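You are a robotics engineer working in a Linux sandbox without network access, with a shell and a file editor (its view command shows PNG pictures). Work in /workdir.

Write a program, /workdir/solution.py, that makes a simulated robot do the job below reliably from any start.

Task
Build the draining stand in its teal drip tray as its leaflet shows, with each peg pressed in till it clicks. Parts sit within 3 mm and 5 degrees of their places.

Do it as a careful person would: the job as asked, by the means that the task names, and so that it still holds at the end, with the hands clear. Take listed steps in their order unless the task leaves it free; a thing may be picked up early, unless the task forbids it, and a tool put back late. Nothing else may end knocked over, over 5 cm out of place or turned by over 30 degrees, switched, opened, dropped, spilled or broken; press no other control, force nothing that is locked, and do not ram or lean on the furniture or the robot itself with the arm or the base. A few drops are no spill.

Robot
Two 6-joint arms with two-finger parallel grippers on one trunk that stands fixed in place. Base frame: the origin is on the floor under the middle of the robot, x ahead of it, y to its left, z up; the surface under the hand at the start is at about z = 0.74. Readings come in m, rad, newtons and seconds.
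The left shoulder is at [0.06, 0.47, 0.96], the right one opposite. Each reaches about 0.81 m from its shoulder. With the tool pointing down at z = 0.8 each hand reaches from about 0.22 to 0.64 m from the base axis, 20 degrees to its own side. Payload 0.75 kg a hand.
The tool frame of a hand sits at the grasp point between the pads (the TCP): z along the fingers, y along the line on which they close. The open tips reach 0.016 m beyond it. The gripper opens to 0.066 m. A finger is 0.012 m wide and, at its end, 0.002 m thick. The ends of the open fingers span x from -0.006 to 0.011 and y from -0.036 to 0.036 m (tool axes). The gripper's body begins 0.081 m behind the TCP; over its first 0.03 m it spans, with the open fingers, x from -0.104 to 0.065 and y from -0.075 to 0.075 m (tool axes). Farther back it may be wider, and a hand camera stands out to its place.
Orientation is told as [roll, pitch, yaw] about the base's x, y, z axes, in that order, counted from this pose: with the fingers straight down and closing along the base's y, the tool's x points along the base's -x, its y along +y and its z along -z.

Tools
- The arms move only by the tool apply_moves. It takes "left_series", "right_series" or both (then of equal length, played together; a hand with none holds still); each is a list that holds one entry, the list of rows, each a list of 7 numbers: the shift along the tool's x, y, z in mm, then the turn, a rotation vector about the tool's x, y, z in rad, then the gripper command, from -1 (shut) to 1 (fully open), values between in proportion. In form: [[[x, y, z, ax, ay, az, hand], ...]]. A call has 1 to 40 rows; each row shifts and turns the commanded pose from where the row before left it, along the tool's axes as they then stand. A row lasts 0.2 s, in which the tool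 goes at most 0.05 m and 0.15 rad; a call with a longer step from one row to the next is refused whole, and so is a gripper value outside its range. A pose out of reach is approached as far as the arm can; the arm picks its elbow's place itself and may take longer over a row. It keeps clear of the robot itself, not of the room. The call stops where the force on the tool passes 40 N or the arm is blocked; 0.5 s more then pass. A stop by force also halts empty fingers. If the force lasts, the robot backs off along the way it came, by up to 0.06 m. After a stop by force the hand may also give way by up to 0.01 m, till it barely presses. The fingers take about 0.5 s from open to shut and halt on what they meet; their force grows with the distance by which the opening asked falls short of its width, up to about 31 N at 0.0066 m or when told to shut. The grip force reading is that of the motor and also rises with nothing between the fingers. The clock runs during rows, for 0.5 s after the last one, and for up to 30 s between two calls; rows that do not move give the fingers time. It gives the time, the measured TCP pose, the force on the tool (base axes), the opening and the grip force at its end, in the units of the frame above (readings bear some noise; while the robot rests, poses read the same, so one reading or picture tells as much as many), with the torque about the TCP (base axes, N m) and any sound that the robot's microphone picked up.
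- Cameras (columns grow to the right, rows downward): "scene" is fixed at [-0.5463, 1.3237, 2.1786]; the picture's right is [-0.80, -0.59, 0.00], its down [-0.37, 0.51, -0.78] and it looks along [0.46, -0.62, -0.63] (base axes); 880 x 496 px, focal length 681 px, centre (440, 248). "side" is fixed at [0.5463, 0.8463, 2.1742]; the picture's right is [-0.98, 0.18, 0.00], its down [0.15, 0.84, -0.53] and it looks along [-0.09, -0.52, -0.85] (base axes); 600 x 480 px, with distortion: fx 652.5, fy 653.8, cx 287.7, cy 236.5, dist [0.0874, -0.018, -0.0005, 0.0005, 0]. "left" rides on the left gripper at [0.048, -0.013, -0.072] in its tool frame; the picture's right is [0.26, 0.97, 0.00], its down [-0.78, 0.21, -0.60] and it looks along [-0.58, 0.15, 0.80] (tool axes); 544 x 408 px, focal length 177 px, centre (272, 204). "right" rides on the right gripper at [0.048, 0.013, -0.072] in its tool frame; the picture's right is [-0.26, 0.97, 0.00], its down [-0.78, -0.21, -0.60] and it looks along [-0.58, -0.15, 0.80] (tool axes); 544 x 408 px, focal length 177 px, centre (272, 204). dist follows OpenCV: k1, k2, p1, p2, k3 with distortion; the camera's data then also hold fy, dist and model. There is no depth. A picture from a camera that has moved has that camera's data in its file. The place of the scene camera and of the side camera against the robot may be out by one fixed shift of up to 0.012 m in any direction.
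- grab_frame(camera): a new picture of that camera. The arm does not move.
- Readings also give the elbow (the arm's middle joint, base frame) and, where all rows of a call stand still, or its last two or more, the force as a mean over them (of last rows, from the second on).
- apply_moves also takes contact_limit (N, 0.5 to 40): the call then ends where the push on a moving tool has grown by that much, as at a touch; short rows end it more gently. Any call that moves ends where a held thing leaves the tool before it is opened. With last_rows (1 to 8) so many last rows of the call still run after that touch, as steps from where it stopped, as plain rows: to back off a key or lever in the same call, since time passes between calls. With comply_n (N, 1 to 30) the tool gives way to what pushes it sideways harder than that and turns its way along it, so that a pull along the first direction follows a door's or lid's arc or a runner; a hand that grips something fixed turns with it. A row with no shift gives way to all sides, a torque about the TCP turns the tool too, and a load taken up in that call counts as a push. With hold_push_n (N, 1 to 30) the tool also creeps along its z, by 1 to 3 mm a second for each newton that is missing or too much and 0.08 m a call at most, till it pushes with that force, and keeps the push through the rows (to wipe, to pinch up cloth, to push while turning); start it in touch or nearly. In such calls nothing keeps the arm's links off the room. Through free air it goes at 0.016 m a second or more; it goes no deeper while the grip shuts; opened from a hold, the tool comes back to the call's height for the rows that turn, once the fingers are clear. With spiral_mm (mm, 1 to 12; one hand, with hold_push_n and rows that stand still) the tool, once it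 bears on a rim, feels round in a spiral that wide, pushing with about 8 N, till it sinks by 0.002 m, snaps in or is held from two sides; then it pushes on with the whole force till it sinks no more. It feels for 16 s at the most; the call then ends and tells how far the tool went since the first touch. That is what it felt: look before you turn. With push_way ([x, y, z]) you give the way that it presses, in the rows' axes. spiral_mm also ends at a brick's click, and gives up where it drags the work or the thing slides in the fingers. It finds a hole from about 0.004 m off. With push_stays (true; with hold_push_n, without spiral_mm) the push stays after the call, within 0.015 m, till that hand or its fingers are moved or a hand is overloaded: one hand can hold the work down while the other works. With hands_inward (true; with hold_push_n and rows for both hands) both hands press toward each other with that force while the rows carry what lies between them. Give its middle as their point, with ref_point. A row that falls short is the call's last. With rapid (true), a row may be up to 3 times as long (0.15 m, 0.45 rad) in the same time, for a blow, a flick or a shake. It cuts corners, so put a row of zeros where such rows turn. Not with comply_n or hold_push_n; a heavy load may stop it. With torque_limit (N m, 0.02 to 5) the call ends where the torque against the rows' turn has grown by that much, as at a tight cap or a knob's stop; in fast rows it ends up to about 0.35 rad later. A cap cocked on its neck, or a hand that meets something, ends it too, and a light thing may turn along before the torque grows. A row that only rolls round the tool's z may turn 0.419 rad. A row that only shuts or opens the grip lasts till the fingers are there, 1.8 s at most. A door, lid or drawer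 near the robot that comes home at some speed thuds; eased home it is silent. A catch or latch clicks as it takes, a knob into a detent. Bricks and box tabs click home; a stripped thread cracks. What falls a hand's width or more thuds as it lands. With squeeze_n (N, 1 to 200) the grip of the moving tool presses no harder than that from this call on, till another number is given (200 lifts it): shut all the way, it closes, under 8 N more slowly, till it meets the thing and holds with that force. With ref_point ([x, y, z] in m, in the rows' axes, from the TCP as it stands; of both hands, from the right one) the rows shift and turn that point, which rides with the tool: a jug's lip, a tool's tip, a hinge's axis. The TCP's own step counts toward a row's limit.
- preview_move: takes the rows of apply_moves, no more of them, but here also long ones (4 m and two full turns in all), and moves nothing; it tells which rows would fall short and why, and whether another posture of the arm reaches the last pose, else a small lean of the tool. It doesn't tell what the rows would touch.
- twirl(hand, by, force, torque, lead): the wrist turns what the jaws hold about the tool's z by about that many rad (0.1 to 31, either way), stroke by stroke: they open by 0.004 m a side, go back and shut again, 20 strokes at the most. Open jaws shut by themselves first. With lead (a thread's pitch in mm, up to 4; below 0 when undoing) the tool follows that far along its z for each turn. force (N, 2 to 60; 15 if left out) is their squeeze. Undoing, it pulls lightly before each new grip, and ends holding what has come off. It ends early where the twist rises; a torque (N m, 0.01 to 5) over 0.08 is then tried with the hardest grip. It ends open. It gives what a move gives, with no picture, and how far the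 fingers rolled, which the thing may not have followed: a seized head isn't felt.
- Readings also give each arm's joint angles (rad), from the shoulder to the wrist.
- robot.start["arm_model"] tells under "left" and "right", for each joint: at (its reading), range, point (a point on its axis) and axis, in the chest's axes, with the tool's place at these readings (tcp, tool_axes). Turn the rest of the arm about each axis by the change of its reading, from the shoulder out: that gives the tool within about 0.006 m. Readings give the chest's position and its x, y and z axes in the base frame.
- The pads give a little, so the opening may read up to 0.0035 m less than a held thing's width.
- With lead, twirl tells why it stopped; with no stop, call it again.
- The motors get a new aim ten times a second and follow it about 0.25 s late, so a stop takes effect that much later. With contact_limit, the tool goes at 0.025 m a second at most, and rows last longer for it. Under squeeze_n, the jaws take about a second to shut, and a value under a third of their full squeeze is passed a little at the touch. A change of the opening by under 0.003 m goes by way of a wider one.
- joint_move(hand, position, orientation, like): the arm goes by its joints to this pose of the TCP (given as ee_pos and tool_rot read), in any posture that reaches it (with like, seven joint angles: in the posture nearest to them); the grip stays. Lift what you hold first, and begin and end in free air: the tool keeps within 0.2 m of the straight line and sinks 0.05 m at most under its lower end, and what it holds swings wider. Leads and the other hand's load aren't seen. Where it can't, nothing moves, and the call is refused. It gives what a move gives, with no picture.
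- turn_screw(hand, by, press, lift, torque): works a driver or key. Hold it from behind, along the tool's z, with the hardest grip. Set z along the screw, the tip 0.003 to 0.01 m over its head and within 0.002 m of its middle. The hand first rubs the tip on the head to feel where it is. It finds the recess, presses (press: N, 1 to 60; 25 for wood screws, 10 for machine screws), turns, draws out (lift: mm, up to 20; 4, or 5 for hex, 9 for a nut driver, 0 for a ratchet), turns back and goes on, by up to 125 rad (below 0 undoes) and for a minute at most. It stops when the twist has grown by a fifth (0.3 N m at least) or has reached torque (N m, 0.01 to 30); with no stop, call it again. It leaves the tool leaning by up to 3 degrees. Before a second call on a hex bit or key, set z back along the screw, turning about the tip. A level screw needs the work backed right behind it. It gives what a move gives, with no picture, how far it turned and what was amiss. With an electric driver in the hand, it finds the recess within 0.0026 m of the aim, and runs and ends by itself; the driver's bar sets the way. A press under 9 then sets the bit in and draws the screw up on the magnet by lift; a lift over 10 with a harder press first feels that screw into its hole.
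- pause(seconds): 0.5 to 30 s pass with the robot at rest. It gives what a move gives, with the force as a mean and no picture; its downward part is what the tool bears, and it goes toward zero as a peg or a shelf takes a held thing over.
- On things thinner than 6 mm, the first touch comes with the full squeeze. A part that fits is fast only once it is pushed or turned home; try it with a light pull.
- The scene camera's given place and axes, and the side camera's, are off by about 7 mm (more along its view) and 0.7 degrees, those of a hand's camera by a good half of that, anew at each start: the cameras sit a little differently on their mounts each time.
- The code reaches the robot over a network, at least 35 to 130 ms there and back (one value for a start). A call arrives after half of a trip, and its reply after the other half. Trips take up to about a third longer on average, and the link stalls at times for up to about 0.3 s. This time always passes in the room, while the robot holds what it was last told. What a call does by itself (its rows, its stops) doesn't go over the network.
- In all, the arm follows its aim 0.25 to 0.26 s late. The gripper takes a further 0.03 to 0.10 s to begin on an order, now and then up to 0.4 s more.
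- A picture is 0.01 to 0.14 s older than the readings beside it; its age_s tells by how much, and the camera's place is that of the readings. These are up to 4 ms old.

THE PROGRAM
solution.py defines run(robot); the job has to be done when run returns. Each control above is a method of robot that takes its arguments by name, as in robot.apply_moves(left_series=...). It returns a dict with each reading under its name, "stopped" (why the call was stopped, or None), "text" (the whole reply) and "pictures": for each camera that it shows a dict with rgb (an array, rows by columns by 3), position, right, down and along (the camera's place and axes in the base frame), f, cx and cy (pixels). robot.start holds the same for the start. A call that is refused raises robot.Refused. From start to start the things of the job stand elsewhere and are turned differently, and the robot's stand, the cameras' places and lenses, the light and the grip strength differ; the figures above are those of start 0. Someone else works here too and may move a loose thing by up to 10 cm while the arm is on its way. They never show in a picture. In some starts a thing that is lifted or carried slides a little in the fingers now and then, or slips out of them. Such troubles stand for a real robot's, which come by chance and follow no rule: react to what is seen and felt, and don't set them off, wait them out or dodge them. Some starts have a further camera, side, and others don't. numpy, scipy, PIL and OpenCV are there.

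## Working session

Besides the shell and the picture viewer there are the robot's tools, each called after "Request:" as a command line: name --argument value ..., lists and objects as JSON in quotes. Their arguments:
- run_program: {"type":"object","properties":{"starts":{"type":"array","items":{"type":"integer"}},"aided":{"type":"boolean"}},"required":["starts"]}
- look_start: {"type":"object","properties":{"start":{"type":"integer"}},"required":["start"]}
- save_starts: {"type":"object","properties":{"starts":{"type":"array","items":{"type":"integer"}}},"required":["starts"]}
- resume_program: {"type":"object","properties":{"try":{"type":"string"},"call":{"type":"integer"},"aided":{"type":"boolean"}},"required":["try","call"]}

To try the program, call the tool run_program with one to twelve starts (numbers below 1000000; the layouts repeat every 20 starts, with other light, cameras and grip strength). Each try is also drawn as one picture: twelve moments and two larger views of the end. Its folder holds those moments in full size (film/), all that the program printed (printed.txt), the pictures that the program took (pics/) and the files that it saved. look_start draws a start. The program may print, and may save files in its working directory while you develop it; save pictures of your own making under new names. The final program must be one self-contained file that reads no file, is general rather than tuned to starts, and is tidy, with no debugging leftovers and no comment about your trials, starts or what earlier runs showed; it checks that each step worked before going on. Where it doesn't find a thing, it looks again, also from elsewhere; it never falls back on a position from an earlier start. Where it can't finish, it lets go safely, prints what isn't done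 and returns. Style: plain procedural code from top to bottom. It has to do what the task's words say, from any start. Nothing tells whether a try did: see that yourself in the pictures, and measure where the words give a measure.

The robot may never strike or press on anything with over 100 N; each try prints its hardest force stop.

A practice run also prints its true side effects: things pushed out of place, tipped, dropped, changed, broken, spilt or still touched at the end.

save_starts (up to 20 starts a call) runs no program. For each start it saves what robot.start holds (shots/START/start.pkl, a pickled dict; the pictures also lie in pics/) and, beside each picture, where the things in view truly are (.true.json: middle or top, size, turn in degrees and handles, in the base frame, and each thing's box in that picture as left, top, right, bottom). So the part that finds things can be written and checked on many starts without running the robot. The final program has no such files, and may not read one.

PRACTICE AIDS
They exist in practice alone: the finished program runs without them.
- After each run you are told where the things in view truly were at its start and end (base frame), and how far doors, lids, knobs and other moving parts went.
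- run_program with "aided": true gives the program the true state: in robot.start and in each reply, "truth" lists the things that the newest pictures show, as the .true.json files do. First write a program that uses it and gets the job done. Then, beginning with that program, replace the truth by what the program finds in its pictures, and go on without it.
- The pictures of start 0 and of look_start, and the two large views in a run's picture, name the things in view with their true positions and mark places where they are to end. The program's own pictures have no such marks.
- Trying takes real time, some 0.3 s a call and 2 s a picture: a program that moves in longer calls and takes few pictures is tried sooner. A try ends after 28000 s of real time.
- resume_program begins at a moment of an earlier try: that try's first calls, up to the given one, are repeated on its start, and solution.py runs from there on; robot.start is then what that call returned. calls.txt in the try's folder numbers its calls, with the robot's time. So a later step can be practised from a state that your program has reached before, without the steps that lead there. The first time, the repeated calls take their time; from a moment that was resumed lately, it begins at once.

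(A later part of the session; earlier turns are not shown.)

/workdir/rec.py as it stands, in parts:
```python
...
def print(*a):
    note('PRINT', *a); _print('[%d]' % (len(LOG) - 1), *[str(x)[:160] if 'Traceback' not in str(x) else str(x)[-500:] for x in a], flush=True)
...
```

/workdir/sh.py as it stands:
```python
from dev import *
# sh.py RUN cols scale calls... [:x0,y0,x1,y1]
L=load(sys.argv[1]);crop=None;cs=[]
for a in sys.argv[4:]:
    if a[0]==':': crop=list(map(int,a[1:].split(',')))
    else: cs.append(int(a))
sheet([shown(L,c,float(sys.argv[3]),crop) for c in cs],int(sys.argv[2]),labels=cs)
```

```bash
cd /workdir; cat src/p4_finding.py src/p5_parts.py src/p6_looking.py
```

```text
# ---------------------------------------------------------------- the tray and the arms' errors

def plan_pixels(view, corner, size, cell, height):
    """Pixels of the cells of a level grid; its rows run along y and its columns along x."""
    x, y = np.meshgrid(corner[0] + cell * np.arange(size[0]), corner[1] + cell * np.arange(size[1]))
    return project(view, np.dstack([x, y, np.full(x.shape, height)]))


def spot_tray(views):
    """The tray, roughly, as the rectangle that best covers what is teal on the table; or None."""
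    corner, size, cell = np.array([0.05, -0.55]), (200, 275), 0.004
    votes = np.zeros(size[::-1], np.float32)
    for view in views:
        pixels = plan_pixels(view, corner, size, cell, TABLE + 0.009)
        red, green, _ = np.moveaxis(sample(view['image'], pixels), 2, 0)
        bare = (red > 0.3) & (red > 0.75 * green)
        votes += (sample(view['teal'], pixels) - 0.7 * bare) * (sample(view['free'], pixels) > 2)
    x, y = np.meshgrid(*[cell * np.arange(-46, 47)] * 2)
    best = (0.0, None)
    for yaw in np.radians(np.arange(-90, 90, 2)):
        u, v = x * np.cos(yaw) + y * np.sin(yaw), y * np.cos(yaw) - x * np.sin(yaw)
        cover = (np.abs(u) < TRAY_SIZE[0] / 2) & (np.abs(v) < TRAY_SIZE[1] / 2)
        score = cv2.filter2D(votes, -1, (cover / cover.sum()).astype(np.float32), borderType=cv2.BORDER_CONSTANT)
        _, top, _, at = cv2.minMaxLoc(score)
        if top > best[0]:
            best = (top, flat_pose(*(corner + cell * np.array(at)), TABLE, yaw))
    return dict(kind='tray', pose=best[1]) if best[0] > 0.1 else None


def sight_tray(view, guess):
    """The tray's pose before one camera, whatever the arm's errors, with a matrix that whitens its error."""
    loose = (0.04, 0.04, 0.02, 0.08, 0.08, 0.15)
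    reaches = (25, 16, 10, 6, 3, 2, 2)
    found = fit(guess, [view], loose, reaches)
    if found['met'] < 0.6:
        spotted = spot_tray([view])
        if spotted is not None:
            found = max(found, fit(spotted, [view], loose, reaches), key=lambda tray: tray['met'])
    if found['met'] < 0.4 or found['marks'] < 50:
        return None
    if found['pose'][:2, 0] @ guess['pose'][:2, 0] < 0:
        half_turn = np.diag([-1.0, -1, 1, -1, -1, 1])
        found.update(pose=found['pose'] @ pose(turn=spin(2, np.pi)),
                     information=half_turn @ found['information'] @ half_turn)
    spread = np.linalg.inv(found['information'] + np.diag(np.array(loose) ** -2.0))
    spread += np.diag(np.array([0.0004] * 3 + [0.0012] * 3) ** 2)
    return dict(view=view, relative=inverse(view['pose']) @ found['pose'], pose=found['pose'],
                whiten=np.linalg.inv(np.linalg.cholesky(spread)))


ERROR_SPREAD = np.array([0.003] * 3 + [0.01, 0.01, 0.03] + [0.02, 0.02, 0.07, 0.05, 0.07]
                        + [0.006] * 3 + [0.005] * 3)


def error_effect(arm, q, errors, point):
    """The camera's pose, and how each of the arm's errors shifts and turns what it sees at a point."""
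    tool, axes, pivots = chain(arm, q, errors)
    eye = tool @ eye_in_tool(arm, errors)
    turns = np.vstack([np.zeros((3, 3)), np.eye(3), axes[1:], np.zeros((3, 3)), eye[:3, :3].T])
    pivots = np.vstack([np.tile(arm['shoulder'], (6, 1)), pivots[1:], np.tile(eye[:3, 3], (6, 1))])
    shifts = np.cross(turns, point - pivots)
    shifts[:3], shifts[11:14] = np.eye(3), eye[:3, :3].T
    return eye, np.c_[shifts, turns].T


def solve_errors(sightings, moved_at):
    """Both arms' errors from their sightings of the tray, which may have been moved before one of them."""
    errors = np.zeros((2, 17))
    trays = np.array([(*s['pose'][:2, 3], heading(s['pose'])) for s in (sightings[0], sightings[-1])])
    stiffness = np.r_[np.tile(ERROR_SPREAD, 2), np.full(6, 10.0)] ** -2.0
    for width in (100, 30, 10, 5, 3, 3, 3):
        normal, pull, misses = np.diag(stiffness), -stiffness * np.r_[errors.ravel(), np.zeros(6)], []
        for i, sighting in enumerate(sightings):
            view, side, spell = sighting['view'], HANDS.index(sighting['view']['arm']['hand']), int(i >= moved_at)
            tray = flat_pose(*trays[spell, :2], TABLE, trays[spell, 2])
            eye, effect = error_effect(view['arm'], view['q'], errors[side], tray[:3, 3])
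            rows = np.zeros((6, 40))
            rows[:, 17 * side:17 * side + 17] = effect
            rows[:, 34 + 3 * spell:37 + 3 * spell] = -np.eye(6)[:, (0, 1, 5)]
            rows = sighting['whiten'] @ np.kron(np.eye(2), tray[:3, :3].T) @ rows
            miss = sighting['whiten'] @ difference(eye @ sighting['relative'], tray)
            misses.append(np.linalg.norm(miss))
            weight = 1 / (1 + (misses[-1] / width) ** 2)
            normal, pull = normal + weight * rows.T @ rows, pull + weight * rows.T @ miss
        step = np.linalg.solve(normal, pull)
        errors, trays = errors + step[:34].reshape(2, 17), trays + step[34:].reshape(2, 3)
    misses = np.array(misses)
    return dict(errors=errors, tray=flat_pose(*trays[1, :2], TABLE, trays[1, 2]), misses=misses, moved_at=moved_at,
                cost=9 * np.log1p((misses / 3) ** 2).sum() + ((errors / ERROR_SPREAD) ** 2).sum())



# ---------------------------------------------------------------- finding parts

CELL = 0.002
PLAN = np.mgrid[0.12:0.86:CELL, -0.56:0.66:CELL].T
HALF_TURN = np.radians(np.arange(0, 180, 2))
LYING = (0.012, 0.008, 0.008, 0.2, 0.08, 0.05)
SUNK = {'holder': (0.006, 0.006, 0.001, 0.003, 0.003, 0.001), 'hole': (0.001, 0.001, 0.0015, 0.06, 0.06, 0.001)}


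def plan_view(views, height, layer=lambda view: view['image']):
    """A layer of the pictures as seen from above at one height, blended. What is hardly seen fades to the mean."""
    points = np.dstack([PLAN, np.full(PLAN.shape[:2], height)]).astype(np.float32)
    total, weights = 0, 0
    for view in views:
        pixels, rays = project(view, points), view['pose'][:3, 3].astype(np.float32) - points
        weight = (sample(view['free'], pixels) > 2) * rays[..., 2] ** 2 * 0.01 / (rays ** 2).sum(2) ** 2.5
        total, weights = total + np.atleast_3d(sample(layer(view), pixels)) * weight[..., None], weights + weight
    return ((total + 0.02 * total.sum((0, 1)) / weights.sum()) / (weights[..., None] + 0.02)).astype(np.float32)


def search_plan(image, yaws, rate):
    """For each cell, the best rating over all headings, and that heading. rate is handed a function
    that gives the image's means over a box at (u, v) of some length and width, in the turned axes."""
    rows, columns = image.shape[:2]
    best, best_yaw = np.full((rows, columns), -np.inf), np.zeros((rows, columns))
    for yaw in yaws:
        c, s = abs(np.cos(yaw)), abs(np.sin(yaw))
        extent = (int(columns * c + rows * s), int(columns * s + rows * c))
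        warp = cv2.getRotationMatrix2D((columns / 2, rows / 2), np.degrees(yaw), 1)
        warp[:, 2] += (np.array(extent) - (columns, rows)) / 2
        turned = cv2.warpAffine(image, warp, extent, borderMode=cv2.BORDER_REPLICATE)

        def mean(u, v, length, width):
            box = tuple(2 * int(side / CELL / 2) + 1 for side in (length, width))
            return np.roll(cv2.blur(turned, box), (-round(v / CELL), -round(u / CELL)), (0, 1))

        rating = cv2.warpAffine(rate(mean), warp, (columns, rows), flags=cv2.INTER_LINEAR | cv2.WARP_INVERSE_MAP)
        best_yaw[rating > best] = yaw
        best = np.maximum(best, rating)
    return best, best_yaw


def peaks(rating, yaws, least, length, width, count):
    """The best cells as (rating, x, y, heading), each ruling out a strip around itself."""
    rating, found = rating.copy(), []
    while len(found) < count and rating.max() > least:
        cell = np.unravel_index(rating.argmax(), rating.shape)
        found.append((rating[cell], *PLAN[cell], yaws[cell]))
        local = np.abs((PLAN - PLAN[cell]) @ spin(2, yaws[cell])[:2, :2])
        rating[(local[..., 0] < length / 2) & (local[..., 1] < width / 2)] = -np.inf
    return found


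def find_leaflet(views):
    """The leaflet, by the line where its white foot meets the table; or None."""
    image = plan_view(views, TABLE + 0.002)
    white = np.clip(4 * (image.min(2) / (image.max(2) + 0.15) - 0.42), 0, 1) * (image.min(2) > 0.35)

    def rate(mean):
        beside = mean(0.012, 0.235, 0.014, 0.03) + mean(0.012, -0.235, 0.014, 0.03)
        return mean(0.009, 0, 0.012, 0.41) - mean(-0.009, 0, 0.012, 0.41) - 0.15 * beside

    rating, yaws = search_plan(white.astype(np.float32), np.radians(np.arange(-50, 51)), rate)
    rating[(PLAN[..., 0] < 0.4) | (np.abs(PLAN[..., 1]) > 0.4)] = 0
    for rated, x, y, yaw in peaks(rating, yaws, 0.35, 1, 1, 1):
        return dict(kind='leaflet', pose=flat_pose(x, y, TABLE, yaw) @ pose(turn=spin(1, 0.46)), met=rated)
    return None


def best_views(thing, views, count):
    points = carry(thing['pose'], np.linspace(*SHAPES[thing['kind']]['bounds'], 7))
    worth = [np.mean((sample(view['free'], project(view, points)) > 4) / size(points - view['pose'][:3, 3]) ** 2)
             for view in views]
    return [views[i] for i in np.argsort(worth)[::-1][:count] if worth[i] > 0]


def overlaps(thing, others):
    points = carry(thing['pose'], load_balls(thing['kind'], np.eye(4))[:, :3])
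    return any((box_gaps(other, points) < 0.001).sum() > 3 for other in others if other['kind'] not in ('tray', 'holder'))


def merit(found):
    """The share of a fit's edges that are met, less if few of them are in view."""
    return found['met'] * found['marks'] / (found['marks'] + 200 * SHAPES[found['kind']]['radius'])


def choose(guesses, wanted, others, least):
    """The set of guesses that fits best, of the kinds wanted and not where something else is."""
    guesses = [guess for guess in sorted(guesses, key=merit, reverse=True)
               if merit(guess) > least and guess['kind'] in wanted and not overlaps(guess, others)]
    sets = []
    for kinds in permutations(sorted({guess['kind'] for guess in guesses})):
        chosen = []
        for guess in sorted(guesses, key=lambda guess: kinds.index(guess['kind'])):
            if sum(each['kind'] == guess['kind'] for each in chosen) < wanted.count(guess['kind']) and not overlaps(guess, chosen):
                chosen.append(guess)
        sets.append(chosen)
    return max(sets, key=lambda chosen: sum((merit(each) - 0.4) * SHAPES[each['kind']]['radius'] for each in chosen))


def fit_standing(peg, views, others):
    """Fits a peg that stands upright in the holder, or in a hole, where it may lean to any side."""
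    leans = [(0, 0, 0)] + list(0.09 * spin(2, np.arange(6) * np.pi / 3)[..., 0]) * (peg['sunk'] == 'hole')
    guesses = [dict(peg, pose=pose(peg['pose'][:3, 3], rotation(lean))) for lean in leans]
    return max((fit(guess, views, SUNK[peg['sunk']], (6, 4, 2, 2), others) for guess in guesses),
               key=lambda found: merit(found) - 0.5 * size(found['pose'][:2, 2]))


def find_standing_pegs(views, wanted, others, holes):
    """Pegs stand in one of the given holes, or in the holder, where they show as spots that no picture sees blue."""
    def blue(view):
        return (view['image'][..., 2] > 0.95 * view['image'][..., 0]).astype(np.float32) * (1 - view['teal'])

    share = (plan_view(views, PEG_FOOT + 0.022, blue) + plan_view(views, PEG_FOOT + 0.032, blue))[..., 0] / 2
    around = np.min([np.roll(cv2.blur(share, (5, 5)), shift, (0, 1))
                     for shift in ((9, 0), (-9, 0), (0, 9), (0, -9))], 0)
    rating = 0.5 * around + 0.5 * cv2.blur(share, (19, 19)) - 2.5 * cv2.blur(share, (3, 3))
    spots = [pose((x, y, PEG_FOOT)) for _, x, y, _ in peaks(rating, np.zeros(rating.shape), 0.1, 0.04, 0.04, 14)]
    guesses = [dict(kind=kind, pose=foot, sunk=sunk) for sunk, feet in (('holder', spots), ('hole', holes))
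               for foot in feet for kind in PEGS]
    guesses = [fit_standing(guess, best_views(guess, views, 10), others) for guess in guesses if not overlaps(guess, others)]
    return choose(guesses, wanted, others, 0.5)


def spread_of(thing, spread):
    """A spread given along and across a part's length, put in the order of its own axes."""
    return np.array(spread)[[2, 1, 0, 5, 4, 3]] if thing['kind'] in PEGS else np.array(spread)


def resting_poses(kind, axis):
    """The ways in which a part may lie along the x of a pose, with its middle at that pose's origin."""
    if kind in PEGS:
        return axis @ pose(turn=spin(1, np.array([-1, 1]) * np.pi / 2)) @ pose((0, 0, -(PEGS[kind] + TENON) / 2))
    return axis @ pose(turn=spin(0, np.arange(4) * np.pi / 2))


def fit_lying(kinds, axis, views, others):
    """Fits of all the ways to lie about an axis; if none is good, also where the best one fits along its length."""
    def fit_all(axis):
        ways = [dict(kind=kind, pose=T) for kind in kinds for T in resting_poses(kind, axis)]
        near = best_views(ways[0], views, 6)
        fits = [fit(way, near, spread_of(way, LYING), (6, 4, 2, 2), others) for way in ways]
        best = int(np.argmax([merit(found) for found in fits]))
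        return fits, fits[best], fits[best]['pose'] @ inverse(ways[best]['pose']) @ axis, near

    fits, best, axis, near = fit_all(axis)
    if 0.4 < merit(best) < 0.78:
        slides = SHAPES[best['kind']]['radius'] * np.linspace(-0.9, 0.9, 25)[:, None] * axis[:3, 0]
        merits = [merit(fit(dict(best, pose=shifted(best['pose'], slide)), near, spread_of(best, LYING), (3,), others))
                  for slide in slides]
        fits += fit_all(shifted(axis, slides[np.argmax(merits)]))[0]
    return fits


def bright_strips(images, length, width, border):
    """Strips of bright wood with darker borders in plan views at some heights, as (the height's number, x, y, heading)."""
    def rate(mean):
        halves = [(u, mean(u, 0, length / 2 - 0.004, width)) for u in (-length / 4, length / 4)]
        sides = sum(np.tanh(5 * (inside - mean(u, v, length / 2, 0.004))) for u, inside in halves for v in (-border, border))
        ends = sum(np.tanh(5 * (mean(u - 0.006 * np.sign(u), 0, 0.004, width) - mean(u + 0.006 * np.sign(u), 0, 0.004, width)))
                   for u in (-length / 2, length / 2))
        return (sides + 0.7 * ends) / 5.4

    ratings, yaws = np.swapaxes([search_plan(np.log(image[..., 0] + 0.05), HALF_TURN, rate) for image in images], 0, 1)
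    ratings *= np.array([cv2.blur(image[..., 0] - 1.15 * image[..., 2], (3, 3)) > 0.05 for image in images])
    level = ratings.argmax(0)
    strips = peaks(ratings.max(0), np.take_along_axis(yaws, level[None], 0)[0], 0.3, 1.2 * length, 0.03, 40)
    return [(level.flat[size(PLAN - (x, y)).argmin()], x, y, yaw) for _, x, y, yaw in strips]


def find_lying(views, wanted, others):
    """Parts of the wanted kinds that lie about."""
    lengths = {kind: PEGS[kind] - TENON if kind in PEGS else BARS[kind]['length'] for kind in wanted}
    tops = (0.020, 0.027, 0.035) if len(wanted) > 2 else (0.012, 0.020, 0.027, 0.035, 0.045, 0.055)
    images = [plan_view(views, TABLE + top) for top in tops]
    guesses = []
    for length in sorted(set(lengths.values()), reverse=True):
        kinds, tried = [kind for kind in lengths if lengths[kind] == length], 0
        width, border, half = (0.008, 0.010, PEG_RADIUS) if kinds[0] in PEGS else (0.016, 0.016, 0.012)
        for level, x, y, yaw in bright_strips(images, length, width, border):
            axis = flat_pose(x, y, TABLE + tops[level] - half, yaw)
            sure = [guess for guess in guesses if merit(guess) > 0.78]
            if tried < 8 and not overlaps(dict(kind=kinds[0], pose=resting_poses(kinds[0], axis)[0]), others + sure):
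                guesses += fit_lying(kinds, axis, views, others)
                tried += 1
    return choose(guesses, wanted, others, 0.64)


# ---------------------------------------------------------------- looking around

def look(arm):
    picture = listen(WORLD['robot'].grab_frame(camera=arm['hand']))['pictures'][arm['hand']]
    return make_view(picture, arm)


def viewpoints(arm, points, lowest, count=400):
    """Clear postures with the hand somewhere over the points."""
    chance, tries = WORLD['chance'], 30 * count
    places = chance.uniform([*(points.min(0)[:2] - 0.12), lowest], [*(points.max(0)[:2] + 0.12), lowest + 0.16], (tries, 3))
    turns = rotation(chance.normal(0, (0.35, 0.35, 0), (tries, 3))) @ spin(2, chance.uniform(-np.pi, np.pi, tries))
    q = joints_for(arm, pose(places, turns @ DOWN))
    q = q[(room(q) > 0.08) & (np.abs(q[:, 3]) < 1.4) & (places[:, 0] > 0.17) & (np.abs(places[:, 1] - 0.05) < 0.52)]
    return q[:2 * count][clearance(arm, q[:2 * count]) > 0.035][:count]


def sight_quality(arm, q, points):
    """How well the hand's camera sees each point from each posture: near, steep and past the fingers."""
    eyes = tool_pose(arm, q) @ eye_in_tool(arm)
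    free = cv2.erode(np.pad(~finger_mask(arm, 12), 1).astype(np.float32), np.ones((15, 15)))[1:-1, 1:-1]
    rays = eyes[:, None, :3, 3] - points
    shown = sample(free, project(dict(arm['lens'], pose=eyes), points))
    return shown * np.maximum(unit(rays)[..., 2], 0) * (0.22 / np.maximum(size(rays), 0.19)) ** 2


def visit(arm, postures):
    """Takes a picture from each of the postures that can be reached, nearest first."""
    postures = list(postures)
    while postures:
        goal = postures.pop(int(np.argmin([size((q - arm['q']) * (2, 2, 1, 1, 1, 0.7)) for q in postures])))
        if find_route(arm, goal) is not None:
            travel(arm, goal)
            yield look(arm)


def survey(arm, points, count, lowest=0.86):
    """Pictures that together show the points well."""
    q = viewpoints(arm, points, lowest)
    if len(q) == 0:
        return []
    quality, seen, chosen = sight_quality(arm, q, points), np.zeros(len(points)), []
    for _ in range(min(count, len(q))):
        gain = -np.exp(-(seen + quality)).sum(1)
        gain[chosen] = -np.inf
        chosen.append(int(gain.argmax()))
        seen += quality[chosen[-1]]
    return list(visit(arm, q[chosen]))


def table_points(x, y):
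    grid = np.mgrid[x[0]:x[1]:0.03, y[0]:y[1]:0.03].reshape(2, -1).T
    return np.c_[grid, np.full(len(grid), TABLE + 0.02)]


def park(arm):
    """Takes the hand up and to its own side."""
    side = np.sign(arm['shoulder'][1])
    goal = joints_for(arm, pose((0.29, 0.44 * side, 1.02), DOWN))
    if np.abs(goal - arm['q']).max() > 0.1:
        travel(arm, goal)


def telling_postures(arm, tray, count):
    """Postures from which sightings of the tray tell most about the arm's errors."""
    rim = carry(tray['pose'], SHAPES['tray']['edges'][::6, :3])
    q = viewpoints(arm, rim, 0.87, 1500)
    quality = sight_quality(arm, q, rim)
    worth = quality.mean(1) * (quality > 0).mean(1) ** 3
    best = np.argsort(-worth)[:len(q) // 4]
    effects = np.array([error_effect(arm, each, arm['errors'], tray['pose'][:3, 3])[1] for each in q[best]])
    effects = np.concatenate([effects, np.tile(-np.eye(6)[:, (0, 1, 5)], (len(best), 1, 1))], 2)
    effects *= np.sqrt(worth[best, None, None]) / np.array([0.0005] * 3 + [0.002] * 3)[:, None]
    gains, known, chosen = np.swapaxes(effects, 1, 2) @ effects, np.diag(np.r_[ERROR_SPREAD, 1, 1, 1] ** -2.0), []
    for _ in range(count):
        merit = np.linalg.slogdet(known + gains)[1]
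        merit[chosen] = -np.inf
        chosen.append(int(merit.argmax()))
        known = known + gains[chosen[-1]]
    return q[best[chosen]]


def calibrate(tray):
    """Measures both arms' errors on the tray and returns the pictures taken since it last moved."""
    sightings = []
    for arm in ARMS.values():
        park(partner(arm))
        for count in (5, 7, 5, 5):
            for view in visit(arm, telling_postures(arm, tray, count)):
                sighting = sight_tray(view, tray)
                sightings += [sighting] if sighting else []
            if not sightings:
                continue
            result = solve_errors(sightings, 0)
            if (result['misses'] > 6).sum() > 1:
                result = min((solve_errors(sightings, at) for at in range(len(sightings))), key=lambda r: r['cost'])
            tray['pose'] = result['tray']
            for each, errors in zip(ARMS.values(), result['errors']):
                each['errors'] = errors
            if sum(s['view']['arm'] is arm and miss < 6 for s, miss in zip(sightings, result['misses'])) >= 10:
                break
        else:
            raise Trouble('the %s arm could not measure itself on the tray' % arm['hand'])
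    views = [sighting['view'] for sighting in sightings[result['moved_at']:]]
    for view in views:
        place_view(view)
    note('calibration', result['moved_at'], result['misses'], result['errors'] * 1000, tray['pose'][:2, 3] * 1000, np.degrees(heading(tray['pose'])))
    return views
```

```bash
cd /workdir; python3 sh.py 043_start69 2 1.8 159 189 458 465; awk -F'[][]' '$2>=440 && $2<=458' runs/043_start69/notes.txt | cut -c1-150; awk -F'[][]' '$2>=495 && $2<=560' runs/043_start69/notes.txt | cut -c1-150
```

```text
[440]   press 10 [ 2.9  0.6 -1.9] F 9.22 False
[441]   press 13 [ 2.8  0.5 -2.2] F 12.22 False
[444] load 0 0.85 45 [  1.6  -1.7   0.3 -16.7 -15.9   0.1]
[444] stand 0.75 402 [ 0.4  0.   1.7  3.9  0.9 -1. ]
[444] supports [0.6 0.1 0. ]
[444] HEIGHT [ 3.3  2.2 -1.3] tilt [-18.5 -34.5] F -1.64 click False
[444] PEG 8 slot 5 level -1.28 click False
[446] DRAW rise 9.81 stays 0.93 147 hangs 0.85 145 7.61
[447] BRING 6 right cost 1.12 direct
[449] load 1 0.72 56 [  2.9  -4.1   0.3 -40.3 -29.7  -0.8]
[449] stand 0.78 196 [ 0.   0.1  2.9  0.9 -0.9 -1. ]
[449] supports [ 0.9 -0.9  0.1]
[451] load 1 0.78 58 [-3.   3.9 -0.1 38.4 31.4  0.2]
[451] stand 0.76 232 [ 0.2 -0.3  2.3  2.1  0.3  2. ]
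[451] supports [ 1.1 -1.   0.2]
[453] load 1 0.78 58 [-1.3  1.8 -0.  17.7 13.3  0. ]
[453] stand 0.8 212 [ 0.2 -0.4  2.8  1.4 -0.4  0.9]
[453] supports [ 1.  -0.9  0.1]
[458] load 0 0.82 44 [  3.2  -3.5   0.2 -34.7 -33.    0.1]
[458] stand 0.83 212 [ 0.   0.3  2.1  1.3  0.3 -0.9]
[458] supports [ 0.9 -0.9 -0. ]
[458] HEIGHT [ 3.   5.2 10.5] tilt [-18.2 -39.6] F -0.42 click False
[458]   press 7 [ 1.7  1.8 10.5] F -0.42 False
[495] stand 0.7 6137 [ 1.4  0.8  0.3  0.8 -0.3 -0.8]
[495] FOUND long peg [495.8 -63.  791.4] met 0.78 up [10.  0.  0.]
[495] PLAN long peg 8 right cost 2.03 handovers 0
[498] part 0.76 67 0.76 [ 1.2 -0.  -1.  -2.9 -3.6 -0. ]
[500] part 0.77 135 0.79 [-0.7  0.2 -0.   0.7  0.6 -0. ]
[502] part 0.81 201 0.93 [-0.3  0.1 -0.   1.6  2.2  0. ]
[502] miss [ 2.4  0.3  0.1 -7.7  8.6  2.1]
[503] closed 11.2 of 13.0
[505] load 1 0.79 62 [ 0.5  1.9  0.1  7.6 -1.8 -0.6]
[505] BRING 6 right cost 0.49 direct
[508] load 1 0.67 58 [-0.9  0.  -1.6  0.7  8.6 -0. ]
[508] stand 0.65 90 [ 0.2  0.2  1.2 -0.4 -0.7  4.9]
[508] supports [ 0.3 -0.7  0.5]
[510] load 1 0.71 59 [-0.6  0.3 -0.1  2.3  6.3 -0.1]
[510] stand 0.69 118 [-1.1 -1.   2.5 -0.2 -0.4 -3. ]
[510] supports [ 0.8 -0.8 -0. ]
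[516] load 0 0.81 43 [-7.8  1.4  0.6 15.  76.5 -0.4]
[516] stand 0.72 130 [-0.1 -0.3  2.7 -0.7 -1.1  0.6]
[516] supports [ 0.8 -0.8 -0.1]
[516] HEIGHT [ 2.6 10.9 10.8] tilt [-31.7 -75.2] F 1.03 click False
[516]   press 7 [ 0.1  3.4 10.7] F 1.03 False
[517]   press 10 [-0.1  3.9  9.6] F 10.78 False
[518]   press 13 [-0.5  3.8  9.4] F 14.97 False
[519]   press 16 [-0.6  2.5  8.9] F 18.19 False
[520]   press 19 [ 0.7 -0.6  6.8] F 20.13 False
[523] load 1 0.68 41 [-13.    1.6   4.6  27.1 130.6   0.3]
[523] stand 0.72 159 [ 0.2  0.1  2.2  0.9 -0.5 -1.8]
[523] supports [ 0.8 -0.9 -0. ]
[523] HEIGHT [ 7.2 12.5 11.7] tilt [-101.6 -143.4] F -0.94 click False
[523] PEG 8 slot 6 level 11.72 click False
[526] load 2 0.6 59 [ 0.9 -0.5  0.1 -7.5 -8.  -0.2]
[526] stand 0.79 204 [-0.3  0.1  2.7  1.8 -0.5 -0.4]
[526] supports [ 0.8 -0.9  0.1]
[532] load 1 0.74 44 [  3.6   0.4   0.2  -4.5 -34.5  -0.8]
[532] stand 0.81 197 [ 0.1 -0.1  2.3  1.5 -0.1 -0.9]
[532] supports [ 0.8 -1.   0.1]
[532] HEIGHT [-0.8 -1.6  9.9] tilt [13.7 28.4] F -0.62 click False
[532]   press 7 [0.9 2.2 9.8] F -0.62 False
[533]   press 10 [0.3 1.5 9.2] F 9.21 False
[534]   press 13 [-0.1  1.5  8.9] F 12.18 False
[535]   press 16 [-0.4  1.6  8.9] F 14.72 False
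[536]   press 19 [ -9.1 -10.7 -30. ] F 2.54 False
[538] load 1 0.74 43 [  6.   -1.7   0.5 -16.2 -61.7  -0.3]
[538] stand 0.7 329 [ 0.3 -0.5  1.7  2.9  0.   2.8]
[538] supports [ 1.4 -1.  -0.1]
[538] HEIGHT [-17.7 -29.4 -26.7] tilt [ 74.3 183.5] F -0.85 click False
[538] PEG 8 slot 6 level -26.73 click False
[540] DRAW rise 12.68 stays 0.68 131 hangs 0.35 139 11.17
[541] BRING 5 right cost 0.3 direct
[544] load 1 0.73 62 [  1.7  -0.6  -0.2  -6.5 -16.8  -0.1]
[544] stand 0.77 239 [-0.   1.1  1.6  2.3  1.3 -1.3]
[544] supports [ 0.9 -0.2  0.1]
[546] load 1 0.73 62 [-0.6  0.3  0.   1.9  6.3  0. ]
[546] stand 0.77 241 [0.7 0.2 0.9 3.6 2.1 2.2]
[546] supports [ 1.  -0.  -0.1]
[556] load 1 0.73 43 [-3.1  1.1 -0.1 11.4 31.7  0.3]
[556] stand 0.74 260 [-2.7 -0.6  2.7  5.9  0.5 -0.8]
[556] supports [ 0.7  0.2 -0.3]
[556] HEIGHT [ 4.   4.9 -2. ] tilt [-13.9 -46.7] F -0.48 click False
[556]   press 7 [ 3.5  1.4 -2. ] F -0.48 False
[557]   press 10 [ 3.5  0.6 -2.8] F 8.98 False
[558]   press 13 [ 1.7 -1.1 -3.2] F 14.54 False
```

View /workdir/v/a.png

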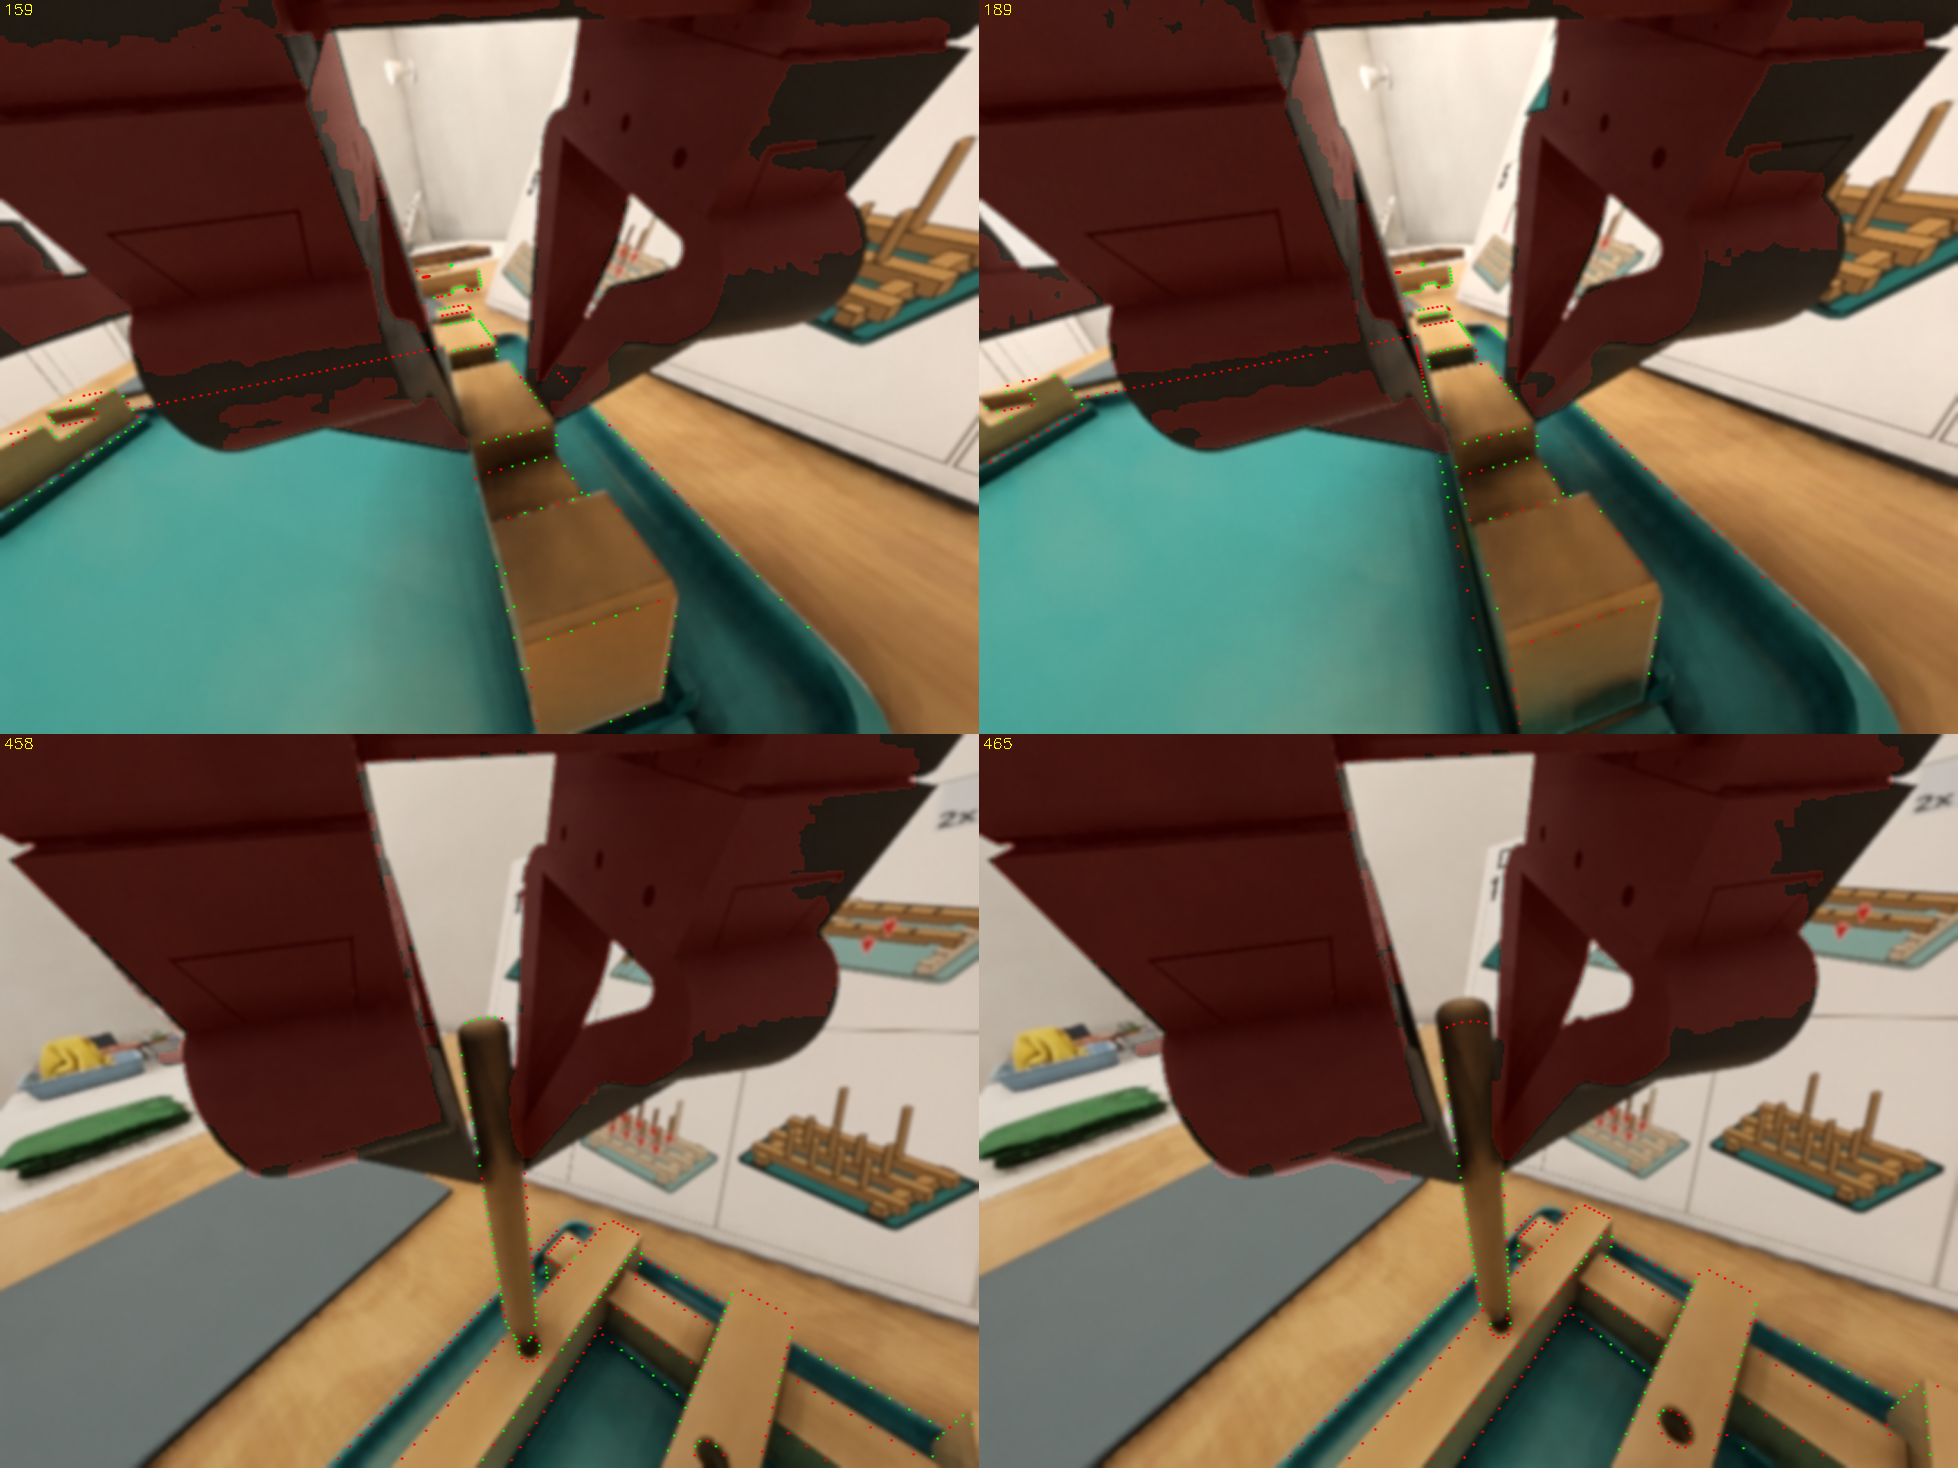

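```bash
cd /workdir; cat > t53.py <<'E'
import re,glob,sys,numpy as np
rows=[]
num=lambda s:[float(x) for x in re.findall(r'-?\d+\.?\d*(?:e-?\d+)?',s)]
for f in sorted(sum([glob.glob(f'runs/{r}_*/notes.txt') for r in sys.argv[1:]],[])):
    H=[];P=[];st=None
    for l in open(f):
        m=re.match(r'\[(\d+)\] +(\S+) (.*)',l)
        if not m: continue
        c,t,r=int(m[1]),m[2],m[3]
        if t=='stand': st=num(r)
        if t=='HEIGHT' and 'tilt' in r: H.append((num(r)[:5],st[4],'True' in r))
        elif t=='press': P.append(num(r)[:4])
        elif t=='PRESSED': print(f[5:16],c,l.strip()); H=[];P=[]
        elif t=='PEG':
            n=num(r); rows.append((f[5:16],c,int(n[0]),int(n[1]),H,P,'True' in r)); H=[];P=[]
        elif t in('PLAN','SEATED'): H=[];P=[]
np.set_printoptions(precision=1,suppress=True,linewidth=200)
def show(r):
    h=r[4][0]
    print(r[0],r[1],'peg',r[2],'slot',r[3],'lat %.1f lev %.1f tz %.1f'%(np.hypot(*h[0][:2]),h[0][2],h[1]),'z',np.array([p[3] for p in r[5]]),'->',('lat %.1f lev %.1f'%(np.hypot(*r[4][1][0][:2]),r[4][1][0][2]) if len(r[4])>1 else ''),r[6])
cl=[r for r in rows if r[6]]
print(len(rows),len(cl))
A=np.array([(np.hypot(*r[4][0][0][:2]),r[4][0][0][2],len(r[5])) for r in cl])
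print('clicked lat pct',np.percentile(A[:,0],[50,90,95,99,100]),'lev',np.percentile(A[:,1],[0,5,50,90,95,99,100]),'steps',np.bincount(A[:,2].astype(int)))
print('clicked, high or off:');[show(r) for r in cl if r[4][0][0][2]>8 or np.hypot(*r[4][0][0][:2])>4]
print('not clicked, not bottom:');[show(r) for r in rows if not r[6] and r[4][0][0][2]>2.5]
B=np.array([(np.hypot(*r[4][-1][0][:2]),r[4][-1][0][2]) for r in rows if not r[6] and r[4][0][0][2]<=2.5])
print('bottom',len(B),np.percentile(B[:,0],[50,90,100]),np.percentile(B[:,1],[0,50,90,100]))
E
python3 t53.py 042 043
```

```text
042_start44 517 [517] PRESSED 2 slot 9 level 5.09 0.92 click True
042_start49 681 [681] PRESSED 7 slot 14 level 6.57 1.94 click True
042_start55 522 [522] PRESSED 3 slot 10 level 5.06 1.32 click True
042_start58 391 [391] PRESSED 9 slot 5 level -4.03 -4.03 click False
042_start58 404 [404] PRESSED 9 slot 5 level -5.15 -5.15 click False
042_start58 417 [417] PRESSED 9 slot 5 level -5.67 -5.67 click False
309 208
clicked lat pct [1.1 3.3 4.1 5.4 8.4] lev [ 2.   4.2  6.7  8.6  9.  10.  10.5] steps [  0   0   0  19 146  43]
clicked, high or off:
042_start41 309 peg 8 slot 6 lat 5.1 lev 7.9 tz 0.2 z [ 8.3  5.1  3.6 -0.6] ->  True
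042_start50 532 peg 4 slot 14 lat 4.0 lev 6.3 tz -0.1 z [6.6 6.  4.7 0.3] ->  True
042_start53 314 peg 8 slot 5 lat 4.3 lev 4.6 tz 0.2 z [ 4.5  3.6 -0.7] ->  True
042_start55 301 peg 8 slot 6 lat 4.2 lev 3.6 tz -1.3 z [ 3.7  3.4  2.8 -2. ] ->  True
043_start60 312 peg 8 slot 5 lat 4.4 lev 8.4 tz 0.8 z [ 8.5  4.3  0.1 -1.3] ->  True
043_start60 342 peg 9 slot 6 lat 0.6 lev 10.0 tz 0.7 z [10.   9.3  8.1  3.6] ->  True
043_start60 370 peg 0 slot 10 lat 1.5 lev 8.7 tz 0.2 z [ 8.6  6.   3.5 -0.7] ->  True
043_start60 430 peg 2 slot 8 lat 0.5 lev 8.6 tz -0.2 z [ 8.6  5.9  4.3 -0. ] ->  True
043_start63 328 peg 8 slot 6 lat 1.1 lev 8.5 tz -0.5 z [8.6 5.8 1.7 0.2] ->  True
043_start63 358 peg 9 slot 5 lat 0.4 lev 8.3 tz 0.1 z [ 8.   5.9  3.4 -0.9] ->  True
043_start63 420 peg 1 slot 8 lat 0.9 lev 8.2 tz -0.3 z [ 8.2  5.9  3.8 -0.1] ->  True
043_start63 448 peg 2 slot 9 lat 0.3 lev 10.5 tz -0.2 z [10.6  6.6  3.8 -0.3] ->  True
043_start63 532 peg 4 slot 14 lat 2.1 lev 8.8 tz -0.3 z [8.7 8.2 6.1 5.  0.7] ->  True
043_start63 564 peg 5 slot 13 lat 2.8 lev 9.7 tz -0.4 z [ 9.4  8.5  5.3  3.2 -0.3] ->  True
043_start67 752 peg 1 slot 8 lat 0.8 lev 8.2 tz -0.3 z [8.8 6.7 4.7 0.4] ->  True
043_start67 913 peg 6 slot 12 lat 2.6 lev 10.0 tz 0.1 z [10.2  7.8  6.1  1.9] ->  True
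043_start67 944 peg 7 slot 11 lat 1.4 lev 8.5 tz -0.1 z [8.7 5.6 3.8 0. ] ->  True
043_start68 445 peg 0 slot 10 lat 2.4 lev 8.6 tz 0.7 z [ 8.7  5.4  3.6 -0.3] ->  True
043_start68 474 peg 1 slot 9 lat 1.3 lev 9.8 tz 0.0 z [10.   8.4  5.5  0.5] ->  True
043_start68 534 peg 3 slot 7 lat 1.9 lev 9.5 tz -0.6 z [9.7 9.2 7.3 2.5] ->  True
043_start68 584 peg 4 slot 14 lat 1.4 lev 9.7 tz 0.5 z [10.   6.3  4.4  0.1] ->  True
043_start68 615 peg 5 slot 13 lat 0.0 lev 9.0 tz -0.6 z [9.1 7.5 5.9 4.  0.9] ->  True
043_start68 648 peg 6 slot 12 lat 8.4 lev 4.7 tz -0.7 z [ 4.2  3.8  3.3  2.2 -1.9] ->  True
043_start68 693 peg 7 slot 11 lat 6.8 lev 7.2 tz -0.7 z [7.2 7.  6.1 5.4 1.7] ->  True
043_start69 579 peg 8 slot 6 lat 4.2 lev 4.2 tz 1.1 z [ 4.1  1.4 -3.7] ->  True
043_start69 722 peg 2 slot 8 lat 1.7 lev 8.9 tz 0.7 z [8.7 6.4 4.8 0.9] ->  True
043_start69 783 peg 4 slot 11 lat 1.4 lev 8.3 tz -0.1 z [8.5 6.1 4.6 1.1] ->  True
043_start69 898 peg 7 slot 14 lat 4.8 lev 5.7 tz 0.1 z [ 5.6  3.3  2.3 -1.9] ->  True
043_start70 304 peg 8 slot 6 lat 5.4 lev 5.9 tz -0.1 z [6.3 5.1 4.  0.1] ->  True
043_start70 415 peg 1 slot 8 lat 1.9 lev 8.4 tz 0.2 z [8.8 8.5 5.4 0.4] ->  True
043_start70 445 peg 2 slot 9 lat 0.9 lev 8.3 tz 0.3 z [8.7 6.7 4.8 0.2] ->  True
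043_start70 475 peg 3 slot 10 lat 3.7 lev 9.1 tz 0.0 z [9.5 7.4 5.8 1.3] ->  True
043_start71 285 peg 8 slot 6 lat 1.1 lev 8.8 tz 0.3 z [8.9 6.1 4.2 0. ] ->  True
043_start74 350 peg 8 slot 6 lat 1.4 lev 8.9 tz -0.8 z [8.5 6.  4.1 0.1] ->  True
043_start74 587 peg 5 slot 13 lat 0.5 lev 8.6 tz -0.8 z [ 8.2  7.8  4.8 -0. ] ->  True
043_start74 618 peg 6 slot 12 lat 1.1 lev 9.1 tz -2.0 z [ 9.1  7.8  5.2  1.2 -0.3] ->  True
043_start76 432 peg 9 slot 5 lat 4.6 lev 6.0 tz 1.0 z [ 6.3  4.4  3.3 -1.2] ->  True
043_start76 561 peg 3 slot 7 lat 1.1 lev 9.1 tz 0.1 z [9.1 8.8 5.8 0.9] ->  True
043_start76 591 peg 4 slot 14 lat 2.8 lev 8.2 tz 0.4 z [8.5 6.5 4.8 1. ] ->  True
043_start76 655 peg 6 slot 12 lat 2.1 lev 8.8 tz 0.7 z [ 9.2  5.7  3.5 -0.5] ->  True
043_start76 688 peg 7 slot 11 lat 4.4 lev 5.9 tz 0.8 z [ 6.5  5.   3.3 -0.7 -2.7] ->  True
043_start77 359 peg 9 slot 6 lat 1.3 lev 8.7 tz -0.3 z [ 8.6  5.5  3.9 -0.2] ->  True
043_start77 441 peg 1 slot 8 lat 1.0 lev 8.8 tz -0.1 z [8.7 6.9 5.1 0.1] ->  True
043_start77 500 peg 3 slot 10 lat 0.7 lev 8.4 tz -0.1 z [8.3 7.  5.3 0.7] ->  True
043_start77 551 peg 4 slot 11 lat 1.0 lev 8.2 tz 0.1 z [ 8.2  6.3  4.3 -0.2] ->  True
043_start77 581 peg 5 slot 12 lat 0.7 lev 8.8 tz 0.1 z [8.8 7.2 5.5 1.3] ->  True
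043_start77 622 peg 6 slot 13 lat 1.3 lev 9.0 tz -1.0 z [8.8 8.7 6.6 5.1 0.6] ->  True
043_start78 421 peg 1 slot 8 lat 2.5 lev 8.2 tz 1.4 z [ 8.4  5.6  3.6 -0.8] ->  True
not clicked, not bottom:
042_start41 425 peg 2 slot 8 lat 2.4 lev 11.5 tz 0.6 z [] ->  False
042_start41 436 peg 2 slot 8 lat 1.1 lev 8.0 tz 0.2 z [] ->  False
042_start41 507 peg 4 slot 14 lat 0.3 lev 8.4 tz 0.1 z [] ->  False
042_start41 584 peg 6 slot 12 lat 1.8 lev 9.0 tz -0.1 z [] ->  False
042_start41 626 peg 7 slot 11 lat 1.6 lev 9.7 tz -0.2 z [] ->  False
042_start41 636 peg 7 slot 11 lat 3.2 lev 12.9 tz -0.3 z [] ->  False
042_start41 647 peg 7 slot 11 lat 1.6 lev 9.4 tz -0.0 z [] ->  False
042_start42 429 peg 0 slot 7 lat 3.5 lev 12.6 tz 0.4 z [] ->  False
042_start42 439 peg 0 slot 7 lat 1.2 lev 9.0 tz 0.3 z [] ->  False
042_start42 626 peg 5 slot 12 lat 0.7 lev 8.5 tz -0.4 z [] ->  False
042_start44 422 peg 1 slot 8 lat 0.1 lev 8.6 tz 0.6 z [] ->  False
042_start44 461 peg 2 slot 9 lat 1.0 lev 9.1 tz 0.7 z [] ->  False
042_start44 472 peg 2 slot 9 lat 0.5 lev 8.4 tz 0.8 z [] ->  False
042_start44 483 peg 2 slot 9 lat 0.7 lev 9.1 tz 0.6 z [] ->  False
042_start44 495 peg 2 slot 9 lat 0.5 lev 8.3 tz 0.5 z [] ->  False
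042_start44 602 peg 5 slot 13 lat 0.2 lev 10.4 tz -0.3 z [] ->  False
042_start44 645 peg 6 slot 12 lat 2.9 lev 11.6 tz -0.2 z [] ->  False
042_start46 328 peg 9 slot 5 lat 2.4 lev 8.7 tz -0.6 z [] ->  False
042_start49 565 peg 5 slot 12 lat 1.6 lev 8.4 tz -0.6 z [] ->  False
042_start49 577 peg 5 slot 12 lat 0.5 lev 8.5 tz -0.7 z [] ->  False
042_start49 588 peg 5 slot 12 lat 3.3 lev 17.6 tz -1.4 z [] ->  False
042_start49 659 peg 7 slot 14 lat 2.5 lev 9.1 tz -1.2 z [] ->  False
042_start50 557 peg 5 slot 13 lat 1.1 lev 9.9 tz -0.3 z [] ->  False
042_start52 388 peg 0 slot 10 lat 1.9 lev 13.1 tz -0.7 z [] ->  False
042_start52 559 peg 4 slot 11 lat 3.9 lev 12.5 tz 0.1 z [] ->  False
042_start52 570 peg 4 slot 11 lat 0.4 lev 9.0 tz -0.1 z [] ->  False
042_start52 581 peg 4 slot 11 lat 0.4 lev 8.5 tz -0.0 z [] ->  False
042_start52 592 peg 4 slot 11 lat 0.4 lev 8.7 tz 0.1 z [] ->  False
042_start52 663 peg 6 slot 13 lat 1.2 lev 9.2 tz -0.5 z [] ->  False
042_start52 674 peg 6 slot 13 lat 1.0 lev 8.3 tz 0.5 z [] ->  False
042_start53 394 peg 0 slot 7 lat 0.4 lev 8.2 tz -0.6 z [] ->  False
042_start53 464 peg 2 slot 9 lat 1.1 lev 9.2 tz -0.7 z [] ->  False
042_start53 538 peg 4 slot 14 lat 2.0 lev 10.4 tz -1.4 z [] ->  False
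042_start53 580 peg 5 slot 13 lat 3.1 lev 9.0 tz -1.3 z [] ->  False
042_start53 592 peg 5 slot 13 lat 3.0 lev 8.4 tz -1.2 z [] ->  False
042_start55 271 peg 8 slot 6 lat 4.1 lev 9.3 tz -0.7 z [] ->  False
042_start55 282 peg 8 slot 6 lat 5.5 lev 8.9 tz -1.0 z [] ->  False
042_start55 356 peg 0 slot 10 lat 5.1 lev 12.2 tz -0.9 z [] ->  False
042_start55 388 peg 0 slot 7 lat 0.2 lev 9.4 tz -0.8 z [] ->  False
042_start55 398 peg 0 slot 7 lat 0.9 lev 9.5 tz -1.0 z [] ->  False
042_start55 499 peg 3 slot 10 lat 2.5 lev 9.1 tz -1.0 z [] ->  False
042_start55 546 peg 4 slot 14 lat 0.9 lev 8.3 tz -0.0 z [] ->  False
042_start58 370 peg 9 slot 5 lat 4.0 lev 10.9 tz 0.7 z [] ->  False
042_start59 360 peg 8 slot 6 lat 3.2 lev 8.9 tz -0.6 z [] ->  False
042_start59 370 peg 8 slot 6 lat 3.1 lev 9.7 tz 0.4 z [] ->  False
042_start59 463 peg 0 slot 7 lat 0.6 lev 8.6 tz -0.4 z [] ->  False
042_start59 535 peg 2 slot 9 lat 3.7 lev 11.9 tz 0.2 z [] ->  False
042_start59 547 peg 2 slot 9 lat 0.3 lev 8.1 tz 0.2 z [] ->  False
042_start59 558 peg 2 slot 9 lat 2.5 lev 11.9 tz 0.0 z [] ->  False
042_start59 601 peg 3 slot 10 lat 0.2 lev 8.3 tz 0.0 z [] ->  False
042_start59 613 peg 3 slot 10 lat 0.2 lev 8.1 tz 0.1 z [] ->  False
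042_start59 711 peg 5 slot 12 lat 0.9 lev 8.5 tz -0.8 z [] ->  False
042_start59 722 peg 5 slot 12 lat 0.2 lev 8.5 tz -0.3 z [] ->  False
042_start59 796 peg 7 slot 14 lat 0.1 lev 8.0 tz -0.5 z [] ->  False
043_start67 808 peg 3 slot 10 lat 0.6 lev 14.0 tz -0.6 z [] ->  False
043_start68 675 peg 7 slot 11 lat 6.9 lev 11.8 tz -0.5 z [] ->  False
043_start69 465 peg 8 slot 6 lat 6.0 lev 10.5 tz 2.1 z [10.5 10.   9.6  9.1  8.6] -> lat 7.6 lev 4.8 False
043_start69 523 peg 8 slot 6 lat 11.2 lev 10.8 tz 2.7 z [10.7  9.6  9.4  8.9  6.8] -> lat 14.4 lev 11.7 False
043_start69 538 peg 8 slot 6 lat 1.8 lev 9.9 tz 2.3 z [  9.8   9.2   8.9   8.9 -30. ] -> lat 34.3 lev -26.7 False
043_start69 875 peg 7 slot 14 lat 5.0 lev 10.9 tz 1.1 z [10.7 10.   9.4  8.7  8.3] -> lat 14.8 lev -2.0 False
043_start71 309 peg 9 slot 5 lat 8.1 lev 11.4 tz 0.0 z [] ->  False
043_start71 610 peg 7 slot 14 lat 4.2 lev 11.9 tz -0.0 z [] ->  False
043_start74 643 peg 7 slot 11 lat 6.4 lev 13.6 tz -2.0 z [] ->  False
043_start76 516 peg 2 slot 8 lat 2.5 lev 11.4 tz 0.5 z [] ->  False
043_start77 607 peg 6 slot 13 lat 0.4 lev 12.5 tz -0.1 z [] ->  False
043_start77 648 peg 7 slot 14 lat 2.2 lev 12.3 tz -1.2 z [] ->  False
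bottom 35 [1.3 4.4 6.1] [-4.2  0.5  1.4  2.2]
```

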